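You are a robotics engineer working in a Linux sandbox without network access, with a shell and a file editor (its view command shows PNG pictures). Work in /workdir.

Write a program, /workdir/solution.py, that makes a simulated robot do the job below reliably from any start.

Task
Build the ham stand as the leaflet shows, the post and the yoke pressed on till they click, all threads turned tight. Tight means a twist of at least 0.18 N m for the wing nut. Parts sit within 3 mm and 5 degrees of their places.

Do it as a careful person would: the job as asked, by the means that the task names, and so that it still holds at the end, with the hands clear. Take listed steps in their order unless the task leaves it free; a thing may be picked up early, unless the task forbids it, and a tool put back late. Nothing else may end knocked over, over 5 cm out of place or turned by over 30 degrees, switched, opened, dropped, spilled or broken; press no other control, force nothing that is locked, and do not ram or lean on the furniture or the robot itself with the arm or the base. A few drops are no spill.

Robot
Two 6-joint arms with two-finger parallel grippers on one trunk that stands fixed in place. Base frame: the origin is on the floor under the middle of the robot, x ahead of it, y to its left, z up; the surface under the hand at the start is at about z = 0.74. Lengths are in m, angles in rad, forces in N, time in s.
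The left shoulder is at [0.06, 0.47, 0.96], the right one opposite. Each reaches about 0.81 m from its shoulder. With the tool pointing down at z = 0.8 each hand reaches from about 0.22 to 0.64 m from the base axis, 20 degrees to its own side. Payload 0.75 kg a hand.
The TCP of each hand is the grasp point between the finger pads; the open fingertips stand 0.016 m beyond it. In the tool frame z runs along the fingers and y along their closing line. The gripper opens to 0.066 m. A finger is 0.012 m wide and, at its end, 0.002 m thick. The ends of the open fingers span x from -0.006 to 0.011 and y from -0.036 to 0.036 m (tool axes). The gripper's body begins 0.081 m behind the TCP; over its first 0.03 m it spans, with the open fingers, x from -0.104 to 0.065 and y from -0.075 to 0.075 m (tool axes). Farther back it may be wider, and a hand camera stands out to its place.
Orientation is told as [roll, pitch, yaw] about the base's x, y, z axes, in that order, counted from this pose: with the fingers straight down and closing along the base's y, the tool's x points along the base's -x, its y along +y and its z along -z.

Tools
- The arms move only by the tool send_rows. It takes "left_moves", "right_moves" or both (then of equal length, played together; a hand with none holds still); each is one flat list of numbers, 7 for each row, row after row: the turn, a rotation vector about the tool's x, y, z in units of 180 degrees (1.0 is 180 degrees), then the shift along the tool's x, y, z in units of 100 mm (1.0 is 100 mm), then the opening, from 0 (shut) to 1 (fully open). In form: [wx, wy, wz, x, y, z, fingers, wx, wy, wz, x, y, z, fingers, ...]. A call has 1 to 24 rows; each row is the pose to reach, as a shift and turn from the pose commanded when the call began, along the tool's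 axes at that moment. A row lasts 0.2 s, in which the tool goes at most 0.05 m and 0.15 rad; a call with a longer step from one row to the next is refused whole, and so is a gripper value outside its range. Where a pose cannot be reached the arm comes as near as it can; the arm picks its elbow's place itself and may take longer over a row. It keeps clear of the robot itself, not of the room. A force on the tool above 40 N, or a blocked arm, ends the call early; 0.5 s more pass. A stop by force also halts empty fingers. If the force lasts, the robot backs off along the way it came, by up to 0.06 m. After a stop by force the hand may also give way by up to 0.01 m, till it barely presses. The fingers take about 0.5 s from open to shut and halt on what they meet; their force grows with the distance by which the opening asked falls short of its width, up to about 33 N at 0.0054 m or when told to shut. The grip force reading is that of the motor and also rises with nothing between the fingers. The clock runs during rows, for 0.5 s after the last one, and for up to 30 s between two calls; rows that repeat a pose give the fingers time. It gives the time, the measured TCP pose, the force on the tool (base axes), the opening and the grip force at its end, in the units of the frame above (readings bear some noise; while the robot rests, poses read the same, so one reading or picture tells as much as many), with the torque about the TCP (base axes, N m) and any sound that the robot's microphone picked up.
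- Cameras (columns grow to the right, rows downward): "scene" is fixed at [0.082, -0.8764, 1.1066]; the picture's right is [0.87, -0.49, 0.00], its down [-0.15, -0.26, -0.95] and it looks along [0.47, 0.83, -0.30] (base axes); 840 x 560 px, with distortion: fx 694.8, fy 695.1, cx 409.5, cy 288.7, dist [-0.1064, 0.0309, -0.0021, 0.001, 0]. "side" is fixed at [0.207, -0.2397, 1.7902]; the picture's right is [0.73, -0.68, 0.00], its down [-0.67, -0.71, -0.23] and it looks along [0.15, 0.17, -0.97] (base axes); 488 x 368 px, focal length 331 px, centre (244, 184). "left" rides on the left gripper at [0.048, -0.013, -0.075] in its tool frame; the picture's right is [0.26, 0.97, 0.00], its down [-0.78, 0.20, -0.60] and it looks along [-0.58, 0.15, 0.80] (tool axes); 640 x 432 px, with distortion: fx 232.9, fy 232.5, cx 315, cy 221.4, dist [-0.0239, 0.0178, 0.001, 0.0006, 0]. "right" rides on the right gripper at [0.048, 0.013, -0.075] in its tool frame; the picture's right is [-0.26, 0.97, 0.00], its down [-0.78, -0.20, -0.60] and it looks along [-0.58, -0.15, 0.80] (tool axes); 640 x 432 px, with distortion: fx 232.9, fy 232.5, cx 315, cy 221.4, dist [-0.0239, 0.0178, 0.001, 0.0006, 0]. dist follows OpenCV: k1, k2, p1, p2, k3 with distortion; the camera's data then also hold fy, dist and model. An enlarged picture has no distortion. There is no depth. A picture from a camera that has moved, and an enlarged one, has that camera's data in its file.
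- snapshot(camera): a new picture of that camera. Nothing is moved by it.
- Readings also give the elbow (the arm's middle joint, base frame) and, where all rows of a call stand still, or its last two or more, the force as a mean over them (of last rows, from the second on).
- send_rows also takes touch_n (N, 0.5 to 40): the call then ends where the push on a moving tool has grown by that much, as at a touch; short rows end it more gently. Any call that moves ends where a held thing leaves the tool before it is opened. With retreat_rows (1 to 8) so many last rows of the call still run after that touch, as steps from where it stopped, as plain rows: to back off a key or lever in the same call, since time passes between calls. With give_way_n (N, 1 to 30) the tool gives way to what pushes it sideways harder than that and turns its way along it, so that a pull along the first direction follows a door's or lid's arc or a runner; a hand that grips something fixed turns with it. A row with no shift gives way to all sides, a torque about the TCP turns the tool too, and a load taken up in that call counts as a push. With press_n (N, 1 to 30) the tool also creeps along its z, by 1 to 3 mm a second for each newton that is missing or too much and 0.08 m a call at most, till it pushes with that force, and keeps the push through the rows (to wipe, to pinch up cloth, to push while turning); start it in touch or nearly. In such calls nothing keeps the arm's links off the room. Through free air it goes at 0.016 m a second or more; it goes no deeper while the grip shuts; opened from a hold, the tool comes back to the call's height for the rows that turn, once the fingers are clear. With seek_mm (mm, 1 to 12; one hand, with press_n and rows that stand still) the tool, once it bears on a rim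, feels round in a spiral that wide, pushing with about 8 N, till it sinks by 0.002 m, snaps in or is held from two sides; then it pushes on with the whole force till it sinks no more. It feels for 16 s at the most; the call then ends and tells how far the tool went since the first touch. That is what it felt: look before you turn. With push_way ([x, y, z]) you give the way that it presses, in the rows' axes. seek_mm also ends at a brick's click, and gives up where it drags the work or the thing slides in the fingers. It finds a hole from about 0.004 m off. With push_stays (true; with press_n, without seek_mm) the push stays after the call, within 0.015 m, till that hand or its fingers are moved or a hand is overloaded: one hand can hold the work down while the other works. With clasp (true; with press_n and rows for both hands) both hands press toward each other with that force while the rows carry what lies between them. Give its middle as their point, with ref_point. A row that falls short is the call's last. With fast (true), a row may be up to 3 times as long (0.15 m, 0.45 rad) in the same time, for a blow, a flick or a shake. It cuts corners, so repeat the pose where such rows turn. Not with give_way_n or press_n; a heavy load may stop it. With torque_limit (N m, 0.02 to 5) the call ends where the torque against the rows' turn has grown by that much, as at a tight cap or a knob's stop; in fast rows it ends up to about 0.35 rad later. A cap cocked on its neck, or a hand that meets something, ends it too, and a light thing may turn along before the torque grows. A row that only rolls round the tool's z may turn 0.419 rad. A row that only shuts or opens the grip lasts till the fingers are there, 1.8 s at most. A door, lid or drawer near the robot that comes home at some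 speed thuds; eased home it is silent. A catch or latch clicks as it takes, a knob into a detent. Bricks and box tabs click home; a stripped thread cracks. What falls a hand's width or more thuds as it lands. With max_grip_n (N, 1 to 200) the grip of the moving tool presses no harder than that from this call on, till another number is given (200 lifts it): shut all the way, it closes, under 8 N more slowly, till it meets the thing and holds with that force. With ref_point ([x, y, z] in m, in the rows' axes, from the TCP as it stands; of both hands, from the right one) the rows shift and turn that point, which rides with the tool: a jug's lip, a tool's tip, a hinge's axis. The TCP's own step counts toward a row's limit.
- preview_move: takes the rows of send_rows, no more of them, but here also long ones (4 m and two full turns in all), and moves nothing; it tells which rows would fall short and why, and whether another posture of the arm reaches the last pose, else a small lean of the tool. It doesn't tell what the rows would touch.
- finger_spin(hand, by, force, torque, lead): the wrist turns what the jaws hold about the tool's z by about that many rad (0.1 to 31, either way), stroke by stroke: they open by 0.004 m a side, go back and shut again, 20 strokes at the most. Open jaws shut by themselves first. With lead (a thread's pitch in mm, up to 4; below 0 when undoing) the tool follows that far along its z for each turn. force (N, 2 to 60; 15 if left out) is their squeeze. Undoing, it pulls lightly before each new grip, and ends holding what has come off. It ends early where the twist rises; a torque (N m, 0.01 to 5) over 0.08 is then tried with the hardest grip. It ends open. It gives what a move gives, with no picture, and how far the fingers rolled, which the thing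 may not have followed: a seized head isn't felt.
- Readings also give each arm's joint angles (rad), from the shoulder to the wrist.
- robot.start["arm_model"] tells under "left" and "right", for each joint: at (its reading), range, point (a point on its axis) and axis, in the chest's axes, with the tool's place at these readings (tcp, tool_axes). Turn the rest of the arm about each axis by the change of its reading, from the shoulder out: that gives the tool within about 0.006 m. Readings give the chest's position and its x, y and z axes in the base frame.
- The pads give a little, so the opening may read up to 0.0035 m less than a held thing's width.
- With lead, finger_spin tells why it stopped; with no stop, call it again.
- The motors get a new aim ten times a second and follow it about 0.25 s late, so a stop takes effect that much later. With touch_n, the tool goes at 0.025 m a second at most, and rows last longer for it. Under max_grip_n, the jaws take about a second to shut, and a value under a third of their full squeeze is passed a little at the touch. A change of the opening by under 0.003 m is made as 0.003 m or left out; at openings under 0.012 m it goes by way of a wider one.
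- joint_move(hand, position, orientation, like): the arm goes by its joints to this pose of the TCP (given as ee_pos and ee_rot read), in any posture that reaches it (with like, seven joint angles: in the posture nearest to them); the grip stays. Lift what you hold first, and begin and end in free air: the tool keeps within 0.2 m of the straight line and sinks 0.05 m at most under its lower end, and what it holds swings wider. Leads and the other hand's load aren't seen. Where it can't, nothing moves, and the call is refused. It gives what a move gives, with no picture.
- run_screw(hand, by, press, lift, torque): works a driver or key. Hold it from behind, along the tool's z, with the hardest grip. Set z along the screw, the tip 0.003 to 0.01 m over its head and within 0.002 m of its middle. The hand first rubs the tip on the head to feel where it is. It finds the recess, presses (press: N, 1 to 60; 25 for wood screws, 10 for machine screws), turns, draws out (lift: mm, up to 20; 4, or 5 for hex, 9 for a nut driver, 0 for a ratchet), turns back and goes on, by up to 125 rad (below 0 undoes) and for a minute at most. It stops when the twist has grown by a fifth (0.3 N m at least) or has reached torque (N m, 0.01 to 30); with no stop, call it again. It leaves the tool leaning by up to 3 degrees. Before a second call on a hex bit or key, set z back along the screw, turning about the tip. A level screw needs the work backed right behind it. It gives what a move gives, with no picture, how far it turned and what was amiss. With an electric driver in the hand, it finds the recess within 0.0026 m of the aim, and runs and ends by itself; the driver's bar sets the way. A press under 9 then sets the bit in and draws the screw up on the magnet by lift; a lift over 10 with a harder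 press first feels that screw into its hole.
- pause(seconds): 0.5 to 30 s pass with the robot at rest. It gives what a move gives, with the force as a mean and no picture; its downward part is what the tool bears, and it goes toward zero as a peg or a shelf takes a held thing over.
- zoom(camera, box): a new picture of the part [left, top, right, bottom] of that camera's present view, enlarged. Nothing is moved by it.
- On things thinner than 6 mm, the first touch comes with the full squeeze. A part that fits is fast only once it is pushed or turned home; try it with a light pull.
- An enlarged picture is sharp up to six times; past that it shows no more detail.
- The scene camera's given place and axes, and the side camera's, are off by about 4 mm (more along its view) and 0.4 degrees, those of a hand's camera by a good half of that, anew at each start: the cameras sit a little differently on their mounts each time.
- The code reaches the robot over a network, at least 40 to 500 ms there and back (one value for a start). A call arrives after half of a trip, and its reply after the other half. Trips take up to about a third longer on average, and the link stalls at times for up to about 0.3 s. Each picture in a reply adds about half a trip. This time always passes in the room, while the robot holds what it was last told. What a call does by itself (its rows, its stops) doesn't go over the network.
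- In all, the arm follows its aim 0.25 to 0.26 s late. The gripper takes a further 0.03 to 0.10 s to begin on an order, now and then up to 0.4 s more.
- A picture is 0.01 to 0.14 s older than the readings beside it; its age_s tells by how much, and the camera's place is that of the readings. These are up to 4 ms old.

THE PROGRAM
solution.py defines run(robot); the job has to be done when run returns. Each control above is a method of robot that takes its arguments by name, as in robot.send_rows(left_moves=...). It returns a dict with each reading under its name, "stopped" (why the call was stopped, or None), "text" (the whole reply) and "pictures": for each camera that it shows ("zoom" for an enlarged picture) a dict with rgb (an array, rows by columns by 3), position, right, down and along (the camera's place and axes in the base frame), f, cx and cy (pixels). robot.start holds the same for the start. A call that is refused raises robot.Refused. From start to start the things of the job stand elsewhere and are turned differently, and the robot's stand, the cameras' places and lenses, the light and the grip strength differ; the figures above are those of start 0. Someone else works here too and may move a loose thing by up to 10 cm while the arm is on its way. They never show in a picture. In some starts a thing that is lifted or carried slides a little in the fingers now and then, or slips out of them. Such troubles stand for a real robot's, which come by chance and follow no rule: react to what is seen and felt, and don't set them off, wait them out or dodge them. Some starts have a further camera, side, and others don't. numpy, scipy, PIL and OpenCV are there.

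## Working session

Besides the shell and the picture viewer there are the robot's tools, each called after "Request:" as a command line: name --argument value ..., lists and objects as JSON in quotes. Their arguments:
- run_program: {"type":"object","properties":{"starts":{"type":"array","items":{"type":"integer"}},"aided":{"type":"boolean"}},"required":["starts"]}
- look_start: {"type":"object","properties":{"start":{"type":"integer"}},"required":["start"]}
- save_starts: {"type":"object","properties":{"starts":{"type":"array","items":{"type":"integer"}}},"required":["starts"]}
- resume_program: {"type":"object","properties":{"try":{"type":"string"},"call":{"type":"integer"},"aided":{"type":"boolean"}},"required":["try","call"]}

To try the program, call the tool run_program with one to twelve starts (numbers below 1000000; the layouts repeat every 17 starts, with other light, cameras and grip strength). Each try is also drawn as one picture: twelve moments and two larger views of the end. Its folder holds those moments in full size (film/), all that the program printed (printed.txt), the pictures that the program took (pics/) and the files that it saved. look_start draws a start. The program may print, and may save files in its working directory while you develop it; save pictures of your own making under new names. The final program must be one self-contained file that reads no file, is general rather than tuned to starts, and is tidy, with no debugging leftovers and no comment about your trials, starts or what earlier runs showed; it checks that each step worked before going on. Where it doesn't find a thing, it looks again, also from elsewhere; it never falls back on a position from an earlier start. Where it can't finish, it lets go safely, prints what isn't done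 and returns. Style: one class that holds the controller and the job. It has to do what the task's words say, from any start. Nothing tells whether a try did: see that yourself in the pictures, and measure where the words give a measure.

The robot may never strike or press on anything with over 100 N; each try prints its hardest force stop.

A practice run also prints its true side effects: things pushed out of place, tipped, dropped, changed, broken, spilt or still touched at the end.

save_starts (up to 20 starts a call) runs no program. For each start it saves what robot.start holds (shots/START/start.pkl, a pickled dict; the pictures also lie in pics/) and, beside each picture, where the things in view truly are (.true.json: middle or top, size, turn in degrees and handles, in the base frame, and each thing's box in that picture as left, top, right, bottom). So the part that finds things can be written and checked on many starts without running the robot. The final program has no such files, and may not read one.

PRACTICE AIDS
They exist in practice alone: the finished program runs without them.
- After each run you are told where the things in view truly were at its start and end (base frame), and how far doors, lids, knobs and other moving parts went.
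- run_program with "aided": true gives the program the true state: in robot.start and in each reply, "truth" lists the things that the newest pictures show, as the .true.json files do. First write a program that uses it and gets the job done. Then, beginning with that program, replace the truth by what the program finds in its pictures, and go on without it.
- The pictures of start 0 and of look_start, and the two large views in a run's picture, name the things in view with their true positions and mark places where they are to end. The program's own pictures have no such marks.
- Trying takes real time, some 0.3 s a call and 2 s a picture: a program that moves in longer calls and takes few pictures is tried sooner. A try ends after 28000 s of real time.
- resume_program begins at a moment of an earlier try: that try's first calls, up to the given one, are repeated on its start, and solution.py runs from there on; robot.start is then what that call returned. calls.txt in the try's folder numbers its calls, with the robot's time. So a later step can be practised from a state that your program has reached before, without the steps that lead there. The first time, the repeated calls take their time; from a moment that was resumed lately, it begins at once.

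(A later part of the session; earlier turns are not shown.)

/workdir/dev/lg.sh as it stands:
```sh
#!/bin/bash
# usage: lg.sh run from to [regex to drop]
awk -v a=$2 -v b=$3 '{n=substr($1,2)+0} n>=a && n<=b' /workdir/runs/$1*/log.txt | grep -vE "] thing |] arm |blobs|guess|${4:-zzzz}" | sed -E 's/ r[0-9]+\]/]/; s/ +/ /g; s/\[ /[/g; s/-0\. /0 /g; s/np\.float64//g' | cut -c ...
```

Request:
run_program --starts '[136,137,138,139,140,142,144,145,146,148,150,151]'

```text
start 136: the program ran to its end; ended at 1378 s after 709 calls; force stops 4, the hardest at 52 N; side effects: none; picture: runs/030_start136/film.png
truly, at the start (base frame, m): ham stand board middle [0.568, -0.052, 0.764], turned -89.0 degrees; glide ring middle [0.367, 0.166, 0.744], turned 39.0 degrees; swivel cradle middle [0.387, 0.295, 0.76], turned -95.0 degrees; wooden brace middle [0.326, -0.08, 0.749], turned -104.0 degrees; clamp bar middle [0.288, -0.294, 0.747], turned -1.0 degrees; wooden post middle [0.4, -0.295, 0.754], turned -118.0 degrees; hoof yoke middle [0.55, -0.368, 0.776], turned -77.0 degrees; wing nut middle [0.329, 0.076, 0.751], turned 80.0 degrees; wing nut middle [0.425, 0.06, 0.751], turned 74.0 degrees; folded blue t-shirt middle [0.4, 0.475, 0.771], turned -89.0 degrees; folded white t-shirt middle [0.41, 0.48, 0.75], turned -91.0 degrees
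truly, at the end (base frame, m): ham stand board middle [0.457, -0.135, 0.764], turned -81.0 degrees; glide ring middle [0.443, -0.046, 0.772], turned 144.0 degrees; swivel cradle middle [0.443, -0.046, 0.797], turned 99.0 degrees; wooden brace middle [0.472, -0.231, 0.798], turned -81.0 degrees; clamp bar middle [0.478, -0.273, 0.965], turned 98.0 degrees; wooden post middle [0.478, -0.273, 0.836], turned 99.0 degrees; hoof yoke middle [0.478, -0.273, 0.944], turned -81.0 degrees; wing nut middle [0.519, -0.267, 0.984], turned 98.0 degrees; wing nut middle [0.436, -0.28, 0.984], turned 97.0 degrees; folded blue t-shirt middle [0.4, 0.475, 0.771], turned -89.0 degrees; sealing ring middle [0.375, -0.54, 0.76], turned 90.0 degrees; folded white t-shirt middle [0.41, 0.48, 0.75], turned -91.0 degrees; star disc middle [0.46, -0.54, 0.761], turned 90.0 degrees; disc board middle [0.46, -0.54, 0.749], turned -90.0 degrees; handle knob middle [0.365, -0.67, 0.749], turned 90.0 degrees; ribbon disc middle [0.545, -0.54, 0.761], turned 90.0 degrees
Mishap: the ring does not go on
Mishap: the fingers missed the cradle
Mishap: a move was stopped: stopped in row 7 (right hand): the force on the tool passed its limit at 49 N (the readings are from after the stop); the commanded pose is now the measured one
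Mishap: a move was stopped: stopped in row 10 (right hand): the force on the tool passed its limit at 49 N (the readings are from after the stop); the commanded pose is now the measured one
Mishap: a move was stopped: stopped in row 5 (right hand): the force on the tool passed its limit at 51 N (the readings are from after the stop); the commanded pose is now the measured one
Mishap: a move was stopped: stopped in row 7 (right hand): the force on the tool passed its limit at 52 N (the readings are from after the stop); the commanded pose is now the measured one
The ham stand is built.

start 137: the program ran to its end; ended at 1039 s after 576 calls; force stops 0; side effects: none; picture: runs/030_start137/film.png
truly, at the start (base frame, m): ham stand board middle [0.557, 0.003, 0.764], turned -94.0 degrees; glide ring middle [0.549, 0.281, 0.744], turned 139.0 degrees; swivel cradle middle [0.442, 0.273, 0.76], turned -116.0 degrees; wooden brace middle [0.359, 0.137, 0.749], turned -76.0 degrees; clamp bar middle [0.66, -0.313, 0.747], turned -148.0 degrees; wooden post middle [0.394, -0.111, 0.754], turned -97.0 degrees; hoof yoke middle [0.476, -0.282, 0.756], turned -72.0 degrees; wing nut middle [0.38, 0.043, 0.751], turned 76.0 degrees; wing nut middle [0.313, 0.394, 0.751], turned -39.0 degrees; sealing ring middle [0.375, -0.44, 0.76], turned 90.0 degrees; star disc middle [0.46, -0.44, 0.761], turned 90.0 degrees; disc board middle [0.46, -0.44, 0.749], turned -90.0 degrees; ribbon disc middle [0.545, -0.44, 0.761], turned 90.0 degrees
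truly, at the end (base frame, m): ham stand board middle [0.468, -0.133, 0.764], turned -102.0 degrees; glide ring middle [0.487, -0.045, 0.772], turned 168.0 degrees; swivel cradle middle [0.487, -0.044, 0.797], turned 78.0 degrees; wooden brace middle [0.449, -0.228, 0.798], turned -101.0 degrees; clamp bar middle [0.439, -0.27, 0.965], turned -101.0 degrees; wooden post middle [0.44, -0.27, 0.836], turned 78.0 degrees; hoof yoke middle [0.44, -0.27, 0.944], turned -102.0 degrees; wing nut middle [0.481, -0.278, 0.984], turned 107.0 degrees; wing nut middle [0.399, -0.261, 0.984], turned 112.0 degrees; sealing ring middle [0.375, -0.44, 0.76], turned 90.0 degrees; star disc middle [0.46, -0.44, 0.761], turned 90.0 degrees; folded blue t-shirt middle [0.4, 0.575, 0.771], turned -89.0 degrees; handle knob middle [0.365, -0.57, 0.749], turned 90.0 degrees; disc board middle [0.46, -0.44, 0.749], turned -90.0 degrees; folded white t-shirt middle [0.41, 0.579, 0.75], turned -91.0 degrees; ribbon disc middle [0.545, -0.44, 0.761], turned 90.0 degrees
Mishap: the ring is not where it was
The ham stand is built.

start 138: the program ran to its end; ended at 1115 s after 608 calls; force stops 0; side effects: none; picture: runs/030_start138/film.png
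truly, at the start (base frame, m): ham stand board middle [0.572, 0.046, 0.764], turned -92.0 degrees; glide ring middle [0.439, 0.184, 0.744], turned 47.0 degrees; swivel cradle middle [0.424, 0.32, 0.76], turned 118.0 degrees; wooden brace middle [0.364, 0.1, 0.749], turned -94.0 degrees; clamp bar middle [0.606, -0.274, 0.747], turned 105.0 degrees; wooden post middle [0.431, -0.092, 0.754], turned -85.0 degrees; hoof yoke middle [0.335, -0.026, 0.756], turned 156.0 degrees; wing nut middle [0.414, 0.447, 0.751], turned -178.0 degrees; wing nut middle [0.332, 0.33, 0.751], turned -53.0 degrees; sealing ring middle [0.425, -0.39, 0.76], turned 90.0 degrees; star disc middle [0.51, -0.39, 0.761], turned 90.0 degrees; disc board middle [0.51, -0.39, 0.749], turned -90.0 degrees
truly, at the end (base frame, m): ham stand board middle [0.467, -0.138, 0.764], turned -106.0 degrees; glide ring middle [0.493, -0.052, 0.772], turned 151.0 degrees; swivel cradle middle [0.494, -0.052, 0.797], turned -107.0 degrees; wooden brace middle [0.44, -0.232, 0.798], turned -106.0 degrees; clamp bar middle [0.427, -0.273, 0.965], turned 73.0 degrees; wooden post middle [0.428, -0.272, 0.836], turned 74.0 degrees; hoof yoke middle [0.428, -0.272, 0.944], turned -107.0 degrees; wing nut middle [0.387, -0.26, 0.984], turned -68.0 degrees; wing nut middle [0.468, -0.284, 0.984], turned -75.0 degrees; sealing ring middle [0.425, -0.39, 0.76], turned 90.0 degrees; handle knob middle [0.415, -0.52, 0.749], turned 90.0 degrees; star disc middle [0.51, -0.39, 0.761], turned 90.0 degrees; disc board middle [0.51, -0.39, 0.749], turned -90.0 degrees; folded blue t-shirt middle [0.45, 0.625, 0.771], turned -89.0 degrees; cross handle middle [0.42, -0.635, 0.747], turned -84.0 degrees; folded white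 t-shirt middle [0.46, 0.629, 0.75], turned -91.0 degrees
Mishap: the bar is not where it was
The ham stand is built.

start 139: the program ran to its end; ended at 1315 s after 672 calls; force stops 0; side effects: none; picture: runs/030_start139/film.png
truly, at the start (base frame, m): ham stand board middle [0.612, -0.068, 0.764], turned -90.0 degrees; glide ring middle [0.316, 0.121, 0.744], turned -98.0 degrees; swivel cradle middle [0.403, 0.264, 0.76], turned -103.0 degrees; wooden brace middle [0.446, 0.131, 0.749], turned -102.0 degrees; clamp bar middle [0.637, -0.352, 0.747], turned 165.0 degrees; wooden post middle [0.455, -0.111, 0.754], turned 80.0 degrees; hoof yoke middle [0.434, -0.242, 0.756], turned 27.0 degrees; wing nut middle [0.59, 0.185, 0.751], turned 39.0 degrees; wing nut middle [0.505, 0.35, 0.751], turned -102.0 degrees; sealing ring middle [0.425, -0.49, 0.76], turned 90.0 degrees; star disc middle [0.51, -0.49, 0.761], turned 90.0 degrees; disc board middle [0.51, -0.49, 0.749], turned -90.0 degrees
truly, at the end (base frame, m): ham stand board middle [0.426, -0.123, 0.764], turned -87.0 degrees; glide ring middle [0.42, -0.032, 0.772], turned 99.0 degrees; swivel cradle middle [0.42, -0.032, 0.797], turned 94.0 degrees; wooden brace middle [0.431, -0.22, 0.798], turned -87.0 degrees; clamp bar middle [0.434, -0.263, 0.965], turned -87.0 degrees; wooden post middle [0.434, -0.262, 0.836], turned 93.0 degrees; hoof yoke middle [0.434, -0.262, 0.944], turned 93.0 degrees; wing nut middle [0.476, -0.26, 0.984], turned 106.0 degrees; wing nut middle [0.392, -0.265, 0.984], turned -73.0 degrees; sealing ring middle [0.425, -0.49, 0.76], turned 90.0 degrees; folded blue t-shirt middle [0.45, 0.525, 0.771], turned -89.0 degrees; folded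 white t-shirt middle [0.46, 0.529, 0.75], turned -91.0 degrees; star disc middle [0.51, -0.49, 0.761], turned 90.0 degrees; disc board middle [0.51, -0.49, 0.749], turned -90.0 degrees; handle knob middle [0.415, -0.62, 0.749], turned 90.0 degrees; ribbon disc middle [0.595, -0.49, 0.761], turned 90.0 degrees
Mishap: the yoke is not where it was
Mishap: a move was stopped: stopped in row 22 (left hand): the held thing left the tool; the commanded pose is now the measured one
Mishap: the nut is not where it was
The ham stand is built.

start 140: the program ran to its end; ended at 1150 s after 619 calls; force stops 0; side effects: none; picture: runs/030_start140/film.png
truly, at the start (base frame, m): ham stand board middle [0.546, 0.065, 0.764], turned -99.0 degrees; glide ring middle [0.36, 0.202, 0.744], turned -178.0 degrees; swivel cradle middle [0.401, 0.407, 0.76], turned -104.0 degrees; wooden brace middle [0.351, 0.065, 0.749], turned -88.0 degrees; clamp bar middle [0.372, -0.259, 0.747], turned -100.0 degrees; wooden post middle [0.342, -0.075, 0.754], turned -94.0 degrees; hoof yoke middle [0.662, -0.274, 0.756], turned 95.0 degrees; wing nut middle [0.349, 0.299, 0.751], turned -158.0 degrees; wing nut middle [0.402, 0.327, 0.751], turned -79.0 degrees; folded blue t-shirt middle [0.4, 0.575, 0.771], turned -89.0 degrees; folded white t-shirt middle [0.41, 0.579, 0.75], turned -91.0 degrees; sealing ring middle [0.375, -0.44, 0.76], turned 90.0 degrees
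truly, at the end (base frame, m): ham stand board middle [0.436, 0.029, 0.764], turned -114.0 degrees; glide ring middle [0.472, 0.111, 0.772], turned 64.0 degrees; swivel cradle middle [0.472, 0.111, 0.797], turned -114.0 degrees; wooden brace middle [0.397, -0.061, 0.798], turned -114.0 degrees; clamp bar middle [0.381, -0.1, 0.965], turned -114.0 degrees; wooden post middle [0.38, -0.1, 0.836], turned 66.0 degrees; hoof yoke middle [0.38, -0.1, 0.944], turned -114.0 degrees; wing nut middle [0.342, -0.083, 0.984], turned 139.0 degrees; wing nut middle [0.418, -0.117, 0.984], turned -48.0 degrees; sealing ring middle [0.375, -0.44, 0.76], turned 90.0 degrees; star disc middle [0.46, -0.44, 0.761], turned 90.0 degrees; folded blue t-shirt middle [0.4, 0.575, 0.771], turned -89.0 degrees; handle knob middle [0.365, -0.57, 0.749], turned 90.0 degrees; disc board middle [0.46, -0.44, 0.749], turned -90.0 degrees; folded white t-shirt middle [0.41, 0.579, 0.75], turned -91.0 degrees; ribbon disc middle [0.545, -0.44, 0.761], turned 90.0 degrees
Mishap: the brace is not where it was
Mishap: the cradle sticks on the way
The ham stand is built.

start 142: the program ran to its end; ended at 1121 s after 628 calls; force stops 0; side effects: none; picture: runs/030_start142/film.png
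truly, at the start (base frame, m): ham stand board middle [0.624, 0.088, 0.764], turned -89.0 degrees; glide ring middle [0.654, 0.424, 0.744], turned -36.0 degrees; swivel cradle middle [0.523, 0.363, 0.76], turned -63.0 degrees; wooden brace middle [0.428, 0.104, 0.749], turned -114.0 degrees; clamp bar middle [0.388, -0.113, 0.747], turned -34.0 degrees; wooden post middle [0.486, -0.072, 0.754], turned -92.0 degrees; hoof yoke middle [0.598, -0.248, 0.756], turned -172.0 degrees; wing nut middle [0.48, 0.254, 0.751], turned 123.0 degrees; wing nut middle [0.53, 0.453, 0.751], turned -108.0 degrees; folded blue t-shirt middle [0.5, 0.626, 0.771], turned -89.0 degrees; folded white t-shirt middle [0.51, 0.63, 0.75], turned -91.0 degrees
truly, at the end (base frame, m): ham stand board middle [0.439, -0.134, 0.764], turned -90.0 degrees; glide ring middle [0.44, -0.044, 0.772], turned -54.0 degrees; swivel cradle middle [0.44, -0.044, 0.797], turned -90.0 degrees; wooden brace middle [0.438, -0.232, 0.798], turned -91.0 degrees; clamp bar middle [0.438, -0.274, 0.965], turned 90.0 degrees; wooden post middle [0.438, -0.274, 0.836], turned 90.0 degrees; hoof yoke middle [0.438, -0.274, 0.944], turned -91.0 degrees; wing nut middle [0.48, -0.274, 0.984], turned 110.0 degrees; wing nut middle [0.396, -0.273, 0.984], turned -31.0 degrees; sealing ring middle [0.475, -0.39, 0.76], turned 90.0 degrees; handle knob middle [0.465, -0.52, 0.749], turned 90.0 degrees; star disc middle [0.56, -0.39, 0.761], turned 90.0 degrees; folded blue t-shirt middle [0.5, 0.626, 0.771], turned -89.0 degrees; disc board middle [0.56, -0.39, 0.749], turned -90.0 degrees; cross handle middle [0.47, -0.635, 0.747], turned -84.0 degrees; folded white t-shirt middle [0.51, 0.63, 0.75], turned -91.0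 degrees
Mishap: the yoke is not where it was
Mishap: the cradle is not where it was
The ham stand is built.

start 144: the program ran to its end; ended at 419 s after 196 calls; force stops 6, the hardest at 56 N; side effects: none; picture: runs/030_start144/film.png
truly, at the start (base frame, m): ham stand board middle [0.593, 0.102, 0.764], turned -91.0 degrees; glide ring middle [0.494, 0.458, 0.744], turned 21.0 degrees; swivel cradle middle [0.382, 0.23, 0.76], turned -107.0 degrees; wooden brace middle [0.399, 0.142, 0.749], turned -81.0 degrees; clamp bar middle [0.636, -0.25, 0.747], turned 3.0 degrees; wooden post middle [0.364, -0.052, 0.754], turned -104.0 degrees; hoof yoke middle [0.524, -0.185, 0.756], turned -143.0 degrees; wing nut middle [0.454, 0.374, 0.751], turned -98.0 degrees; wing nut middle [0.379, 0.373, 0.751], turned -82.0 degrees; sealing ring middle [0.425, -0.39, 0.76], turned 90.0 degrees; star disc middle [0.51, -0.39, 0.761], turned 90.0 degrees; disc board middle [0.51, -0.39, 0.749], turned -90.0 degrees
truly, at the end (base frame, m): ham stand board middle [0.419, -0.119, 0.764], turned -91.0 degrees; glide ring middle [0.376, -0.123, 0.772], turned 132.0 degrees; swivel cradle middle [0.382, 0.23, 0.76], turned -107.0 degrees; wooden brace middle [0.38, 0.459, 0.749], turned 74.0 degrees; clamp bar middle [0.636, -0.25, 0.747], turned 3.0 degrees; wooden post middle [0.562, 0.398, 0.754], turned 59.0 degrees; hoof yoke middle [0.558, -0.501, 0.756], turned -90.0 degrees; wing nut middle [0.454, 0.374, 0.751], turned -98.0 degrees; wing nut middle [0.379, 0.373, 0.751], turned -82.0 degrees; sealing ring middle [0.425, -0.39, 0.76], turned 90.0 degrees; handle knob middle [0.415, -0.52, 0.749], turned 90.0 degrees; star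 disc middle [0.51, -0.39, 0.761], turned 90.0 degrees; disc board middle [0.51, -0.39, 0.749], turned -90.0 degrees; folded blue t-shirt middle [0.45, 0.625, 0.771], turned -89.0 degrees; cross handle middle [0.42, -0.635, 0.747], turned -84.0 degrees; folded white t-shirt middle [0.46, 0.629, 0.75], turned -91.0 degrees
Mishap: the yoke is not where it was
Mishap: a push was stopped
Mishap: a move was stopped: stopped in row 5 (left hand): the force on the tool passed its limit at 40 N (the readings are from after the stop); the commanded pose is now the measured one
Mishap: a move was stopped: stopped in row 23 (left hand): the force on the tool passed its limit at 40 N (the readings are from after the stop); the commanded pose is now the measured one
Mishap: a move was stopped: stopped in row 16 (left hand): the force on the tool passed its limit at 56 N (the readings are from after the stop); the commanded pose is now the measured one
Mishap: a move was stopped: stopped in row 16 (left hand): the force on the tool passed its limit at 40 N (the readings are from after the stop); the commanded pose is now the measured one
Mishap: a move was stopped: stopped in row 16 (left hand): the force on the tool passed its limit at 44 N (the readings are from after the stop); the commanded pose is now the measured one
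While stopping: the left arm finds no free way
Not done: ring, cradle, post, brace, yoke, bar, nut, nut

start 145: the program ran to its end; ended at 639 s after 292 calls; force stops 0; side effects: none; picture: runs/030_start145/film.png
truly, at the start (base frame, m): ham stand board middle [0.546, -0.02, 0.764], turned 84.0 degrees; glide ring middle [0.327, 0.372, 0.744], turned -146.0 degrees; swivel cradle middle [0.599, 0.351, 0.76], turned 112.0 degrees; wooden brace middle [0.356, 0.161, 0.749], turned -124.0 degrees; clamp bar middle [0.665, -0.305, 0.747], turned -89.0 degrees; wooden post middle [0.363, -0.116, 0.754], turned -86.0 degrees; hoof yoke middle [0.428, -0.293, 0.756], turned 134.0 degrees; wing nut middle [0.463, 0.312, 0.751], turned -98.0 degrees; wing nut middle [0.592, 0.259, 0.751], turned 151.0 degrees; sealing ring middle [0.375, -0.39, 0.76], turned 90.0 degrees; star disc middle [0.46, -0.39, 0.761], turned 90.0 degrees; disc board middle [0.46, -0.39, 0.749], turned -90.0 degrees; ribbon disc middle [0.545, -0.39, 0.761], turned 90.0 degrees
truly, at the end (base frame, m): ham stand board middle [0.546, -0.02, 0.764], turned 84.0 degrees; glide ring middle [0.327, 0.372, 0.744], turned -146.0 degrees; swivel cradle middle [0.599, 0.351, 0.76], turned 112.0 degrees; wooden brace middle [0.375, 0.296, 0.749], turned -6.0 degrees; clamp bar middle [0.665, -0.305, 0.747], turned -89.0 degrees; wooden post middle [0.441, -0.508, 0.764], turned 174.0 degrees; hoof yoke middle [0.428, -0.293, 0.756], turned 134.0 degrees; wing nut middle [0.463, 0.312, 0.751], turned -98.0 degrees; wing nut middle [0.592, 0.259, 0.751], turned 151.0 degrees; sealing ring middle [0.375, -0.39, 0.76], turned 90.0 degrees; handle knob middle [0.366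, -0.52, 0.751], turned 90.0 degrees; star disc middle [0.46, -0.39, 0.761], turned 90.0 degrees; disc board middle [0.46, -0.39, 0.749], turned -90.0 degrees; folded blue t-shirt middle [0.4, 0.625, 0.771], turned -89.0 degrees; folded white t-shirt middle [0.41, 0.629, 0.75], turned -91.0 degrees; ribbon disc middle [0.545, -0.39, 0.761], turned 90.0 degrees
Mishap: the board is not where it was
Mishap: the board is not where it was
Mishap: the board is not where it was
Mishap: the board is not where it was
Mishap: the board is not where it was
Mishap: the board is not where it was
Mishap: the board is not where it was
Not done: ring, cradle, post, brace, yoke, bar, nut, nut

start 146: the program ran to its end; ended at 1544 s after 697 calls; force stops 0; side effects: none; picture: runs/030_start146/film.png
truly, at the start (base frame, m): ham stand board middle [0.585, 0.056, 0.764], turned -89.0 degrees; glide ring middle [0.354, 0.212, 0.744], turned -171.0 degrees; swivel cradle middle [0.376, 0.397, 0.76], turned -176.0 degrees; wooden brace middle [0.43, 0.124, 0.749], turned -96.0 degrees; clamp bar middle [0.406, -0.289, 0.747], turned -120.0 degrees; wooden post middle [0.437, -0.018, 0.754], turned -103.0 degrees; hoof yoke middle [0.555, -0.203, 0.756], turned 87.0 degrees; wing nut middle [0.497, 0.43, 0.751], turned -74.0 degrees; wing nut middle [0.456, 0.27, 0.751], turned 88.0 degrees; sealing ring middle [0.425, -0.39, 0.76], turned 90.0 degrees; star disc middle [0.51, -0.39, 0.761], turned 90.0 degrees; disc board middle [0.51, -0.39, 0.749], turned -90.0 degrees
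truly, at the end (base frame, m): ham stand board middle [0.415, 0.004, 0.764], turned -96.0 degrees; glide ring middle [0.425, 0.094, 0.772], turned 45.0 degrees; swivel cradle middle [0.425, 0.093, 0.797], turned -96.0 degrees; wooden brace middle [0.406, -0.093, 0.798], turned -96.0 degrees; clamp bar middle [0.342, -0.339, 0.752], turned -115.0 degrees; wooden post middle [0.401, -0.135, 0.836], turned -96.0 degrees; hoof yoke middle [0.401, -0.135, 0.944], turned -96.0 degrees; wing nut middle [0.497, 0.43, 0.751], turned -74.0 degrees; wing nut middle [0.456, 0.27, 0.751], turned 88.0 degrees; sealing ring middle [0.425, -0.39, 0.76], turned 90.0 degrees; handle knob middle [0.415, -0.52, 0.749], turned 90.0 degrees; star disc middle [0.51, -0.39, 0.761], turned 90.0 degrees; disc board middle [0.51, -0.39, 0.749], turned -90.0 degrees; folded blue t-shirt middle [0.45, 0.625, 0.771], turned -89.0 degrees; cross handle middle [0.42, -0.635, 0.747], turned -84.0 degrees; folded white t-shirt middle [0.46, 0.629, 0.75], turned -91.0 degrees
Mishap: the yoke is not where it was
Mishap: a move was stopped: stopped in row 6 (right hand): the held thing left the tool; the commanded pose is now the measured one
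Mishap: the bar is nowhere to be seen
Mishap: the bar is nowhere to be seen
Mishap: the bar is nowhere to be seen
Mishap: the bar is nowhere to be seen
Mishap: the bar is nowhere to be seen
Mishap: the bar is nowhere to be seen
Not done: bar, nut, nut

start 148: the program ran to its end; ended at 1516 s after 716 calls; force stops 0; side effects: none; picture: runs/030_start148/film.png
truly, at the start (base frame, m): ham stand board middle [0.546, 0.179, 0.764], turned -90.0 degrees; glide ring middle [0.303, 0.301, 0.744], turned -121.0 degrees; swivel cradle middle [0.391, 0.291, 0.76], turned -4.0 degrees; wooden brace middle [0.394, 0.176, 0.749], turned -85.0 degrees; clamp bar middle [0.399, -0.231, 0.747], turned -74.0 degrees; wooden post middle [0.346, 0.027, 0.754], turned -91.0 degrees; hoof yoke middle [0.475, -0.089, 0.756], turned -77.0 degrees; wing nut middle [0.38, 0.451, 0.751], turned 25.0 degrees; wing nut middle [0.681, 0.356, 0.751], turned -178.0 degrees; sealing ring middle [0.375, -0.34, 0.76], turned 90.0 degrees; star disc middle [0.46, -0.34, 0.761], turned 90.0 degrees; disc board middle [0.46, -0.34, 0.749], turned -90.0 degrees; ribbon disc middle [0.545, -0.34, 0.761], turned 90.0 degrees
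truly, at the end (base frame, m): ham stand board middle [0.393, 0.058, 0.764], turned -104.0 degrees; glide ring middle [0.416, 0.146, 0.772], turned 179.0 degrees; swivel cradle middle [0.416, 0.145, 0.797], turned 76.0 degrees; wooden brace middle [0.37, -0.036, 0.798], turned -104.0 degrees; clamp bar middle [0.359, -0.077, 0.965], turned 75.0 degrees; wooden post middle [0.359, -0.077, 0.836], turned -104.0 degrees; hoof yoke middle [0.359, -0.077, 0.944], turned -104.0 degrees; wing nut middle [0.319, -0.067, 0.984], turned -32.0 degrees; wing nut middle [0.4, -0.088, 0.984], turned -49.0 degrees; handle knob middle [0.365, -0.47, 0.749], turned 90.0 degrees; sealing ring middle [0.375, -0.34, 0.76], turned 90.0 degrees; star disc middle [0.46, -0.34, 0.761], turned 90.0 degrees; cross handle middle [0.37, -0.585, 0.747], turned -84.0 degrees; disc board middle [0.46, -0.34, 0.749], turned -90.0 degrees; churro press foot middle [0.495, -0.54, 0.758], turned 90.0 degrees; ribbon disc middle [0.545, -0.34, 0.761], turned 90.0 degrees
Mishap: the yoke is not where it was
Mishap: the ring does not go on
Mishap: the brace is not where it was
The ham stand is built.

start 150: the program ran to its end; ended at 1121 s after 587 calls; force stops 0; side effects: none; picture: runs/030_start150/film.png
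truly, at the start (base frame, m): ham stand board middle [0.548, 0.027, 0.764], turned -88.0 degrees; glide ring middle [0.38, 0.317, 0.744], turned 76.0 degrees; swivel cradle middle [0.578, 0.379, 0.76], turned 62.0 degrees; wooden brace middle [0.355, 0.088, 0.749], turned -98.0 degrees; clamp bar middle [0.549, -0.336, 0.747], turned -87.0 degrees; wooden post middle [0.395, -0.09, 0.754], turned -108.0 degrees; hoof yoke middle [0.664, -0.25, 0.756], turned -65.0 degrees; wing nut middle [0.392, 0.252, 0.751], turned 39.0 degrees; wing nut middle [0.482, 0.359, 0.751], turned 24.0 degrees; sealing ring middle [0.375, -0.44, 0.76], turned 90.0 degrees; star disc middle [0.46, -0.44, 0.761], turned 90.0 degrees; disc board middle [0.46, -0.44, 0.749], turned -90.0 degrees
truly, at the end (base frame, m): ham stand board middle [0.415, 0.002, 0.764], turned -95.0 degrees; glide ring middle [0.424, 0.092, 0.772], turned 55.0 degrees; swivel cradle middle [0.424, 0.091, 0.797], turned 85.0 degrees; wooden brace middle [0.406, -0.095, 0.798], turned -96.0 degrees; clamp bar middle [0.402, -0.138, 0.965], turned 85.0 degrees; wooden post middle [0.402, -0.137, 0.836], turned 85.0 degrees; hoof yoke middle [0.402, -0.137, 0.944], turned -95.0 degrees; wing nut middle [0.361, -0.133, 0.984], turned -32.0 degrees; wing nut middle [0.444, -0.141, 0.984], turned -66.0 degrees; sealing ring middle [0.375, -0.44, 0.76], turned 90.0 degrees; star disc middle [0.46, -0.44, 0.761], turned 90.0 degrees; folded blue t-shirt middle [0.4, 0.575, 0.771], turned -89.0 degrees; handle knob middle [0.365, -0.57, 0.749], turned 90.0 degrees; disc board middle [0.46, -0.44, 0.749], turned -90.0 degrees; folded white t-shirt middle [0.41, 0.579, 0.75], turned -91.0 degrees; ribbon disc middle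 [0.545, -0.44, 0.761], turned 90.0 degrees
Mishap: the nut is not where it was
The ham stand is built.

start 151: the program ran to its end; ended at 1159 s after 561 calls; force stops 0; side effects: none; picture: runs/030_start151/film.png
truly, at the start (base frame, m): ham stand board middle [0.552, 0.035, 0.764], turned -88.0 degrees; glide ring middle [0.476, 0.466, 0.744], turned 39.0 degrees; swivel cradle middle [0.597, 0.358, 0.76], turned -146.0 degrees; wooden brace middle [0.33, 0.138, 0.749], turned -113.0 degrees; clamp bar middle [0.573, -0.243, 0.747], turned 128.0 degrees; wooden post middle [0.386, -0.018, 0.754], turned -77.0 degrees; hoof yoke middle [0.371, -0.219, 0.756], turned 82.0 degrees; wing nut middle [0.501, 0.305, 0.751], turned -83.0 degrees; wing nut middle [0.337, 0.286, 0.751], turned 163.0 degrees; sealing ring middle [0.375, -0.39, 0.76], turned 90.0 degrees; star disc middle [0.46, -0.39, 0.761], turned 90.0 degrees; disc board middle [0.46, -0.39, 0.749], turned -90.0 degrees; leaflet middle [0.782, 0.11, 0.873], turned -95.0 degrees; ribbon disc middle [0.545, -0.39, 0.761], turned 90.0 degrees
truly, at the end (base frame, m): ham stand board middle [0.377, 0.039, 0.764], turned -95.0 degrees; glide ring middle [0.386, 0.129, 0.772], turned -57.0 degrees; swivel cradle middle [0.386, 0.129, 0.797], turned 85.0 degrees; wooden brace middle [0.368, -0.058, 0.798], turned -96.0 degrees; clamp bar middle [0.364, -0.101, 0.965], turned 85.0 degrees; wooden post middle [0.364, -0.101, 0.836], turned -95.0 degrees; hoof yoke middle [0.364, -0.101, 0.944], turned -96.0 degrees; wing nut middle [0.406, -0.105, 0.984], turned -52.0 degrees; wing nut middle [0.322, -0.096, 0.984], turned -44.0 degrees; sealing ring middle [0.375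, -0.39, 0.76], turned 90.0 degrees; handle knob middle [0.365, -0.52, 0.749], turned 90.0 degrees; star disc middle [0.46, -0.39, 0.761], turned 90.0 degrees; disc board middle [0.46, -0.39, 0.749], turned -90.0 degrees; folded blue t-shirt middle [0.4, 0.625, 0.771], turned -89.0 degrees; cross handle middle [0.37, -0.635, 0.747], turned -84.0 degrees; ribbon disc middle [0.545, -0.39, 0.761], turned 90.0 degrees
Mishap: the yoke is not where it was
The ham stand is built.
```

```bash
cd /workdir; grep -c . /tmp/dry2.txt; grep FAIL /tmp/dry2.txt | cut -c1-300; for s in 136 144; do grep TROUBLE runs/030_start$s/log.txt | sed -E "s/\(the readings.*measured one//; s/, [0-9]+\)//g; s/[(']//g" | cut -c1-230; done; dev/lg.sh 030_start144 135 175 "follow|doubt|set_fingers|!!" 170 | head -70
```

```text
53
[176 328s r643] TROUBLE the ring does not go on [step, mount, carry, insert, engage]
[241 434s r819] TROUBLE the fingers missed the cradle [step, mount, carry, pick]
[364 688s r1215] TROUBLE a move was stopped: stopped in row 7 right hand): the force on the tool passed its limit at 49 N  [step, mount, carry, pick, reach, travel, follow]
[367 695s r1227] TROUBLE a move was stopped: stopped in row 10 right hand): the force on the tool passed its limit at 49 N  [step, mount, carry, pick, reach, travel, follow]
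[370 702s r1246] TROUBLE a move was stopped: stopped in row 5 right hand): the force on the tool passed its limit at 51 N  [step, mount, carry, pick, reach, travel, follow]
[373 708s r1262] TROUBLE a move was stopped: stopped in row 7 right hand): the force on the tool passed its limit at 52 N  [step, mount, carry, pick, reach, travel, follow]
[80 167s r355] TROUBLE the yoke is not where it was [step, bring_board_near, park, carry, pick, reach, confirm]
[167 344s r653] TROUBLE a push was stopped [step, mount, carry, insert, sink, bear_down, push]
[175 356s r688] TROUBLE a move was stopped: stopped in row 5 left hand): the force on the tool passed its limit at 40 N  [step, mount, carry, insert, engage, glide, follow]
[179 370s r722] TROUBLE a move was stopped: stopped in row 23 left hand): the force on the tool passed its limit at 40 N  [step, mount, carry, insert, engage, travel, follow]
[183 382s r748] TROUBLE a move was stopped: stopped in row 16 left hand): the force on the tool passed its limit at 56 N  [step, mount, carry, insert, engage, travel, follow]
[187 394s r771] TROUBLE a move was stopped: stopped in row 16 left hand): the force on the tool passed its limit at 40 N  [step, mount, carry, insert, engage, travel, follow]
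[191 406s r793] TROUBLE a move was stopped: stopped in row 16 left hand): the force on the tool passed its limit at 44 N  [step, mount, carry, insert, engage, travel, follow]
[135 294s] v135 left ring 0.94 n 160 d [-0.6 0.9 -0.3 0.1 0.1 0. ] m2 1 
[137 297s] v137 left ring 0.92 n 156 d [-0.3 -0.6 -0.2 0. 0. 0. ] m2 2 
[139 299s] v139 left ring 0.87 n 167 d [0.8 0.1 0.7 0. -0.2 -0.1] m2 3 
[140 302s] trim [1.9 -1.2 0.7 0 -0.2 -0.2] -> [-2.5 -0.3 -0.3 0.2 0.7 -0.1] [0. 0. -5. -8. -11. 8.]
[141 302s] v141 left ring 0.87 n 163 d [-0.1 0.2 0. 0.1 0 0.1] m2 3 
[142 304s] trim [-2.6 -0.1 -0.2 0.3 0.7 0 ] -> [-0.1 -0.8 -0.2 -0.2 0 -0.1] [-2. 0. 0. 12. 11. -14.]
[145 308s] v145 left ring 0.86 n 146 d [-0.2 -0.4 0. 1.2 -0.7 0. ] m2 1 
[145 308s] > insert ring lean 10
[149 320s] v149 left ring 0.85 n 148 d [0. 0 0. 0 0.1 0. ] m2 0 
[150 320s] v150 left board 0.95 n 242 d [-0.6 -1.3 1. -0.2 -0.1 -0.2] m2 1 
[151 320s] v151 left ring 0.85 n 150 d [0 0 0. 0 0 0.] m2 0 
[151 320s] v151 left board 0.95 n 209 d [0 0 0 0 0 0.] m2 0 
[153 324s] v153 left ring 0.86 n 134 d [0 0 0 0. 0. 0.] m2 0 
[153 324s] v153 left board 0.95 n 175 d [0.1 0.2 -0.4 0. 0 0. ] m2 1 
[154 326s] trim [0.3 0.1 -2.2 -0.3 -0.1 0.2] -> [0.5 -0.1 -0.8 -0.2 -0.1 0 ] [0. -2. 9. 0. -9. -5.]
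[155 326s] v155 left ring 0.87 n 138 d [0 0 0. 0. 0. 0.] m2 0 
[155 326s] v155 left board 0.95 n 174 d [0. -0.1 0.3 0 0 0 ] m2 0 
[155 326s] trim [0.5 -0.2 -0.6 -0.2 -0.1 0 ] -> ok
[156 329s] trim [0.5 -0.3 -9.6 -0.2 -0.1 0 ] -> [-0.6 0.8 -4.6 -0.1 0.1 0. ] [0. 11. -4. 2. -10. 0.]
[157 329s] v157 left ring 0.66 0.89 n 130 d [-0.3 0.1 0.2 2.4 3.6 0.2] m2 0 MOVED
[157 329s] v157 left board 0.95 n 160 d [0.1 0.1 -0.2 0. 0 0 ] m2 1 
[157 329s] height_over [0.6 -0.1 20. -3.6 2.4 0.2]
[158 332s] trim [0.6 0.3 -8. -2.5 -3.6 -0.2] -> [-0.9 0.9 -6.8 0.6 -1.1 0.1] [0. -63. 140. 12. -145. -12.]
[159 332s] v159 left ring 0.88 n 122 d [-0.2 0.1 -0.1 0.7 1.5 0 ] m2 2 
[159 332s] v159 left board 0.95 n 177 d [0.4 0.5 -0.4 0.1 0. 0.1] m2 1 
[159 332s] height_over [1.1 0.5 18.9 -2.6 0 -0.2]
[160 334s] trim [-0.7 1.1 6. 0. -2.6 0.2] -> [0.1 0.5 -0.6 0. -0.1 0.2] [-14. -33. 49. 49. -37. -35.]
[161 334s] v161 left ring 0.88 n 133 d [0 0. 0 0.5 0.6 0. ] m2 1 
[161 334s] v161 left board 0.95 n 184 d [-0.1 -0.5 0.3 -0.1 -0.1 -0.1] m2 1 
[161 334s] trim [0.3 0. -1.4 -0.5 -0.8 0.1] -> ok
[162 337s] trim [0.4 -0.1 -10.4 -0.5 -0.8 0.1] -> [-2. 2.2 -2.8 0.7 0.4 0.5] [0. 0. 34. 11. -64. -7.]
[163 337s] v163 left ring 0.40 0.87 n 120 d [-0.7 0.6 -0.5 8.9 10.9 -0.5] m2 3 MOVED
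[163 337s] v163 left board 0.95 n 178 d [0. 0.2 -0.2 0. 0. 0. ] m2 0 
[163 337s] height_over [1.2 0.5 17.6 -10.5 7.9 -0.9]
[164 340s] push 3 N: left [3.5 -3.5 16.2 -1.2 -1.3 0.1] F [2.8, -4.3, 6.8]
[166 341s] v166 left ring 0.28 0.79 n 143 d [-1.5 0.9 -0.4 23. 32.5 -4.7] m2 17 MOVED
[166 341s] v166 left board 0.95 n 254 d [-0.5 0.2 -0.2 0. 0. -0.1] m2 0 
[166 341s] height_over [0.4 0.3 16.3 -31.2 21.4 -4.4]
[167 344s] TROUBLE a push was stopped [('step', 1824), ('mount', 1765), ('carry', 1731), ('insert', 1562), ('sink', 1546), ('bear_down', 1494), ('push', 1084)]
[170 348s] > pick ring left g6 seat 1 goal [0.42 -0.03 0.77] lean 4
[170 348s] > insert ring lean 10
[172 354s] v172 left ring 0.13 0.76 n 133 d [-1.1 1. -1. 18.3 35.2 -3.1] m2 16 MOVED
[173 354s] v173 left board 0.87 n 264 d [-0.9 0.1 -0.3 0 0.1 0.1] m2 2 
[174 354s] v174 left ring 0.71 n 134 d [0 0. 0 0.2 0.3 0 ] m2 0 
[174 354s] v174 left board 0.88 n 316 d [0 0.1 0 0. 0. 0. ] m2 1 
```

```bash
cd /workdir; cat dev/sheet.py; python3 dev/sheet.py 030_start144 3 560 155 157 159 161 163 166; dev/lg.sh 030_start136 135 200 "follow|doubt|set_fingers|!!|board 0" 130 | grep -E "trim|height|insert|pick|MOVED|push" | head -60
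```

```text
import sys,cv2,glob,numpy as np
run=glob.glob('/workdir/runs/'+sys.argv[1]+'*')[0]; cols=int(sys.argv[2]); W=int(sys.argv[3]); ims=[]
for a in sys.argv[4:]:
    lo,hi=(list(map(int,a.split('-')))*2)[:2]
    for k in range(lo,hi+1):
        im=cv2.imread(f'{run}/v{k:03d}.jpg') if glob.glob(f'{run}/v{k:03d}.jpg') else None
        if im is not None: ims.append(cv2.resize(im,(W,W*27//40),interpolation=cv2.INTER_AREA))
ims+=[0*ims[0]]*(-len(ims)%cols)
cv2.imwrite('/workdir/pics/a.png',np.vstack([np.hstack(ims[k:k+cols]) for k in range(0,len(ims),cols)]))
[138 272s] trim [0. 1.4 -7.2 0.1 -0.1 0.2] -> [1.4 -1. 1.8 -0.1 -0.2 0. ] [0. 2. 26. 1. -24. -2.]
[140 274s] trim [1. -1. 1.5 -0.1 -0.1 0.1] -> [-1. 1.8 -2.8 0.5 0.2 -0.2] [0. 0. -12. 0. 0. -5.]
[141 277s] trim [-1. 1.9 -11.8 0.5 0.2 -0.2] -> [-1.1 1.7 -3.3 0.1 0.1 0.3] [0. 19. -10. 0. -2. 9.]
[142 277s] v142 left ring 0.18 0.55 n 165 d [0.2 -0.3 -0.3 7.9 8. 0.2] m2 1 MOVED
[142 277s] height_over [1.7 0.8 18.6 -6.6 8.7 0. ]
[143 280s] trim [-0.1 0.6 -7.3 -7.7 -7.8 0 ] -> [3.9 -3.1 -6.8 0.1 -1.6 0.7] [-2. -150. 350. -3. -374. 12.]
[144 280s] v144 left ring 0.39 0.54 n 175 d [0.1 -0.1 0. -3. -2.8 0 ] m2 0 MOVED
[144 280s] height_over [-4.4 -0.9 18.7 1. -2.9 -1. ]
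[145 283s] trim [1.7 -4.5 6.1 2.7 1.4 1. ] -> [0.4 -0.8 -0.9 0.9 -0.6 0.4] [0. 26. -96. -4. 117. -9.]
[147 285s] trim [0.2 -0.8 -1.9 0.9 -0.4 0.4] -> [-0.2 -0.2 0.5 1.1 -0.3 0.5] [0. 5. 0. -1. -8. 2.]
[148 285s] trim [-0.3 0.2 0.3 1.2 -0.2 0.5] -> ok
[149 288s] trim [-0.3 0.4 -8.7 1.2 -0.2 0.5] -> [-1.5 1.7 -5.6 1.5 0 0.4] [0. 9. -5. 1. -9. -3.]
[150 288s] v150 left ring 0.20 0.56 n 153 d [-0.2 0.2 0 7.1 7.2 0.2] m2 1 MOVED
[150 288s] height_over [1.2 0.9 20.8 -6.3 6.5 -0.1]
[151 291s] trim [-1.5 1.4 3.7 -5.5 -7.2 0.1] -> [4.6 -0.5 -1.9 -0.2 -0.8 0.8] [-16. -92. 218. 74. -267. -51.]
[153 294s] trim [2.6 -1.8 -2.4 -0.6 -0.9 1.2] -> [1.6 -0.9 2.9 -0.2 -0.9 0.8] [0. 12. -1. 5. -16. -14.]
[155 297s] trim [1.5 -0.8 2.7 -0.1 -1. 0.7] -> [0.3 -0.4 1.6 0. -0.7 0.6] [0. 0. -2. 10. -2. -10.]
[156 299s] trim [0.4 -0.4 -7.4 0. -0.7 0.6] -> [-0.9 1.8 -6.1 0.5 -0.5 0.6] [0. 7. -4. -1. -13. 0.]
[157 299s] height_over [2.1 -0.5 21.3 -0.6 -0.4 -0.6]
[158 302s] trim [0.2 2.1 3.7 0.5 -0.5 0.6] -> [0.7 -0.2 1.6 -0.3 -0.6 0.6] [0. -7. 0. 8. 19. -2.]
[160 304s] trim [1.7 -0.9 1. -0.3 -0.6 0.6] -> [-0.6 0.6 -0.9 0.3 -0.1 0.2] [0. 0. 0. 16. -14. -21.]
[161 304s] trim [-0.1 0.2 -0.1 0.1 -0.2 0.2] -> ok
[162 308s] trim [-0.1 0.2 -9.1 0.1 -0.2 0.2] -> [-0.6 2. -4.7 0.4 -0.2 0.4] [0. 12. -5. -5. -12. 5.]
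[163 308s] v163 left ring 0.48 0.57 n 161 d [-0.1 0. 0 0.8 0.8 0.1] m2 0 MOVED
[163 308s] height_over [3.4 1.7 21.3 -0.8 0.3 -0.3]
[164 310s] trim [-2.3 3.1 3.7 -0.2 -0.8 0.3] -> [-0.2 0.4 1. 0 -0.5 0.5] [0. -17. 26. 3. -14. 2.]
[166 313s] trim [-0.7 1.4 0.4 -0.1 -0.6 0.5] -> [-0.6 0.8 0.3 0.2 -0.3 0.4] [0. -4. 12. 9. -16. -11.]
[167 313s] trim [-0.4 0.5 1.1 0.1 -0.3 0.4] -> ok
[168 316s] trim [-0.4 0.5 -7.9 0.1 -0.3 0.4] -> [-1.4 3.4 -6.3 0.7 -0.2 0.4] [0. 9. -7. -9. -12. 6.]
[169 316s] height_over [2.5 0.9 21.5 -0.3 -0.6 -0.5]
[170 319s] trim [-1.3 2.3 3.5 0.7 -0.2 0.5] -> [-0.7 -0.6 0.7 -0.2 -0.5 0.2] [0. -9. 0. 12. 24. -11.]
[172 322s] trim [-1.3 -1.7 -0.2 -0.2 -0.6 0.3] -> [0.1 -0.4 -0.5 0. -0.9 0.6] [0. 0. -1. -24. 0. 23.]
[173 322s] trim [-0.1 -0.2 -1. 0. -0.9 0.7] -> ok
[174 325s] trim [0. -0.1 -10. 0. -0.9 0.7] -> [-1.8 3.3 -6.3 0.7 -0.3 0.6] [-2. 14. -6. 16. -23. -18.]
[175 325s] height_over [4.4 1.1 21.4 -0.4 -0.7 -0.4]
[176 328s] trim [-1.8 4.1 3.6 0.7 -0.3 0.4] -> [-1.2 1.7 0.5 0.4 -0.1 0.4] [0. -12. 11. 14. 4. -10.]
[176 328s] TROUBLE the ring does not go on [('step', 1824), ('mount', 1765), ('carry', 1731), ('insert', 1561), ('engage', 1541)]
[179 332s] > pick ring left g3 seat 1 goal [0.45 -0.05 0.77] lean 20
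[179 332s] > insert ring lean 20
[186 346s] trim [-1.3 -1.6 -3.5 -0.2 0.2 -0.1] -> [0.4 -0.5 0.4 0 -0.2 0.3] [0. 7. 0. -25. -7. 24.]
[187 346s] trim [0. -0.4 -0.2 0. -0.1 0.3] -> ok
[188 349s] trim [0. -0.4 -9.2 0. -0.1 0.3] -> [-0.5 3.2 -7.3 1. 0.2 0.6] [0. 8. 0. -14. -26. 14.]
[189 349s] height_over [2.9 -0.4 21.5 -0.1 -0.9 -0.6]
[190 352s] trim [-0.1 2.9 3.5 0.9 0.1 0.6] -> [-1.3 0.2 -0.7 0.3 0.2 -0.1] [0. -10. 0. 34. 19. -35.]
[192 354s] trim [-1.6 0.1 -1.9 0.3 0.2 0. ] -> [0 0.4 -1.7 0.2 -0.3 0.1] [0. 0. -3. -23. 9. 19.]
[194 357s] trim [-1.1 0.9 -2.8 0.3 -0.2 0.1] -> [1.2 0. 1.2 -0.2 -0.8 0.4] [0. 5. -2. -23. 10. 25.]
[195 360s] trim [1.4 0 -7.8 -0.2 -0.8 0.4] -> [-0.9 3.2 -7.3 0.5 0.1 0.4] [-2. 7. -2. 25. -24. -23.]
[196 360s] height_over [2.8 -0.5 21.2 -0.1 -0.4 -0.4]
[197 362s] trim [0. 2.8 3.8 0.4 -0.1 0.4] -> [-0.9 0.1 0.7 -0.4 -0.4 0 ] [2. -7. -5. 7. 26. -7.]
[199 365s] trim [-1.4 -0.2 0.3 -0.5 -0.4 0.1] -> [-0.4 -0.4 0.9 -0.5 -0.8 0. ] [0. 0. 0. -11. 4. 7.]
[200 365s] trim [-0.5 -0.3 0.7 -0.5 -0.8 0.1] -> ok
```

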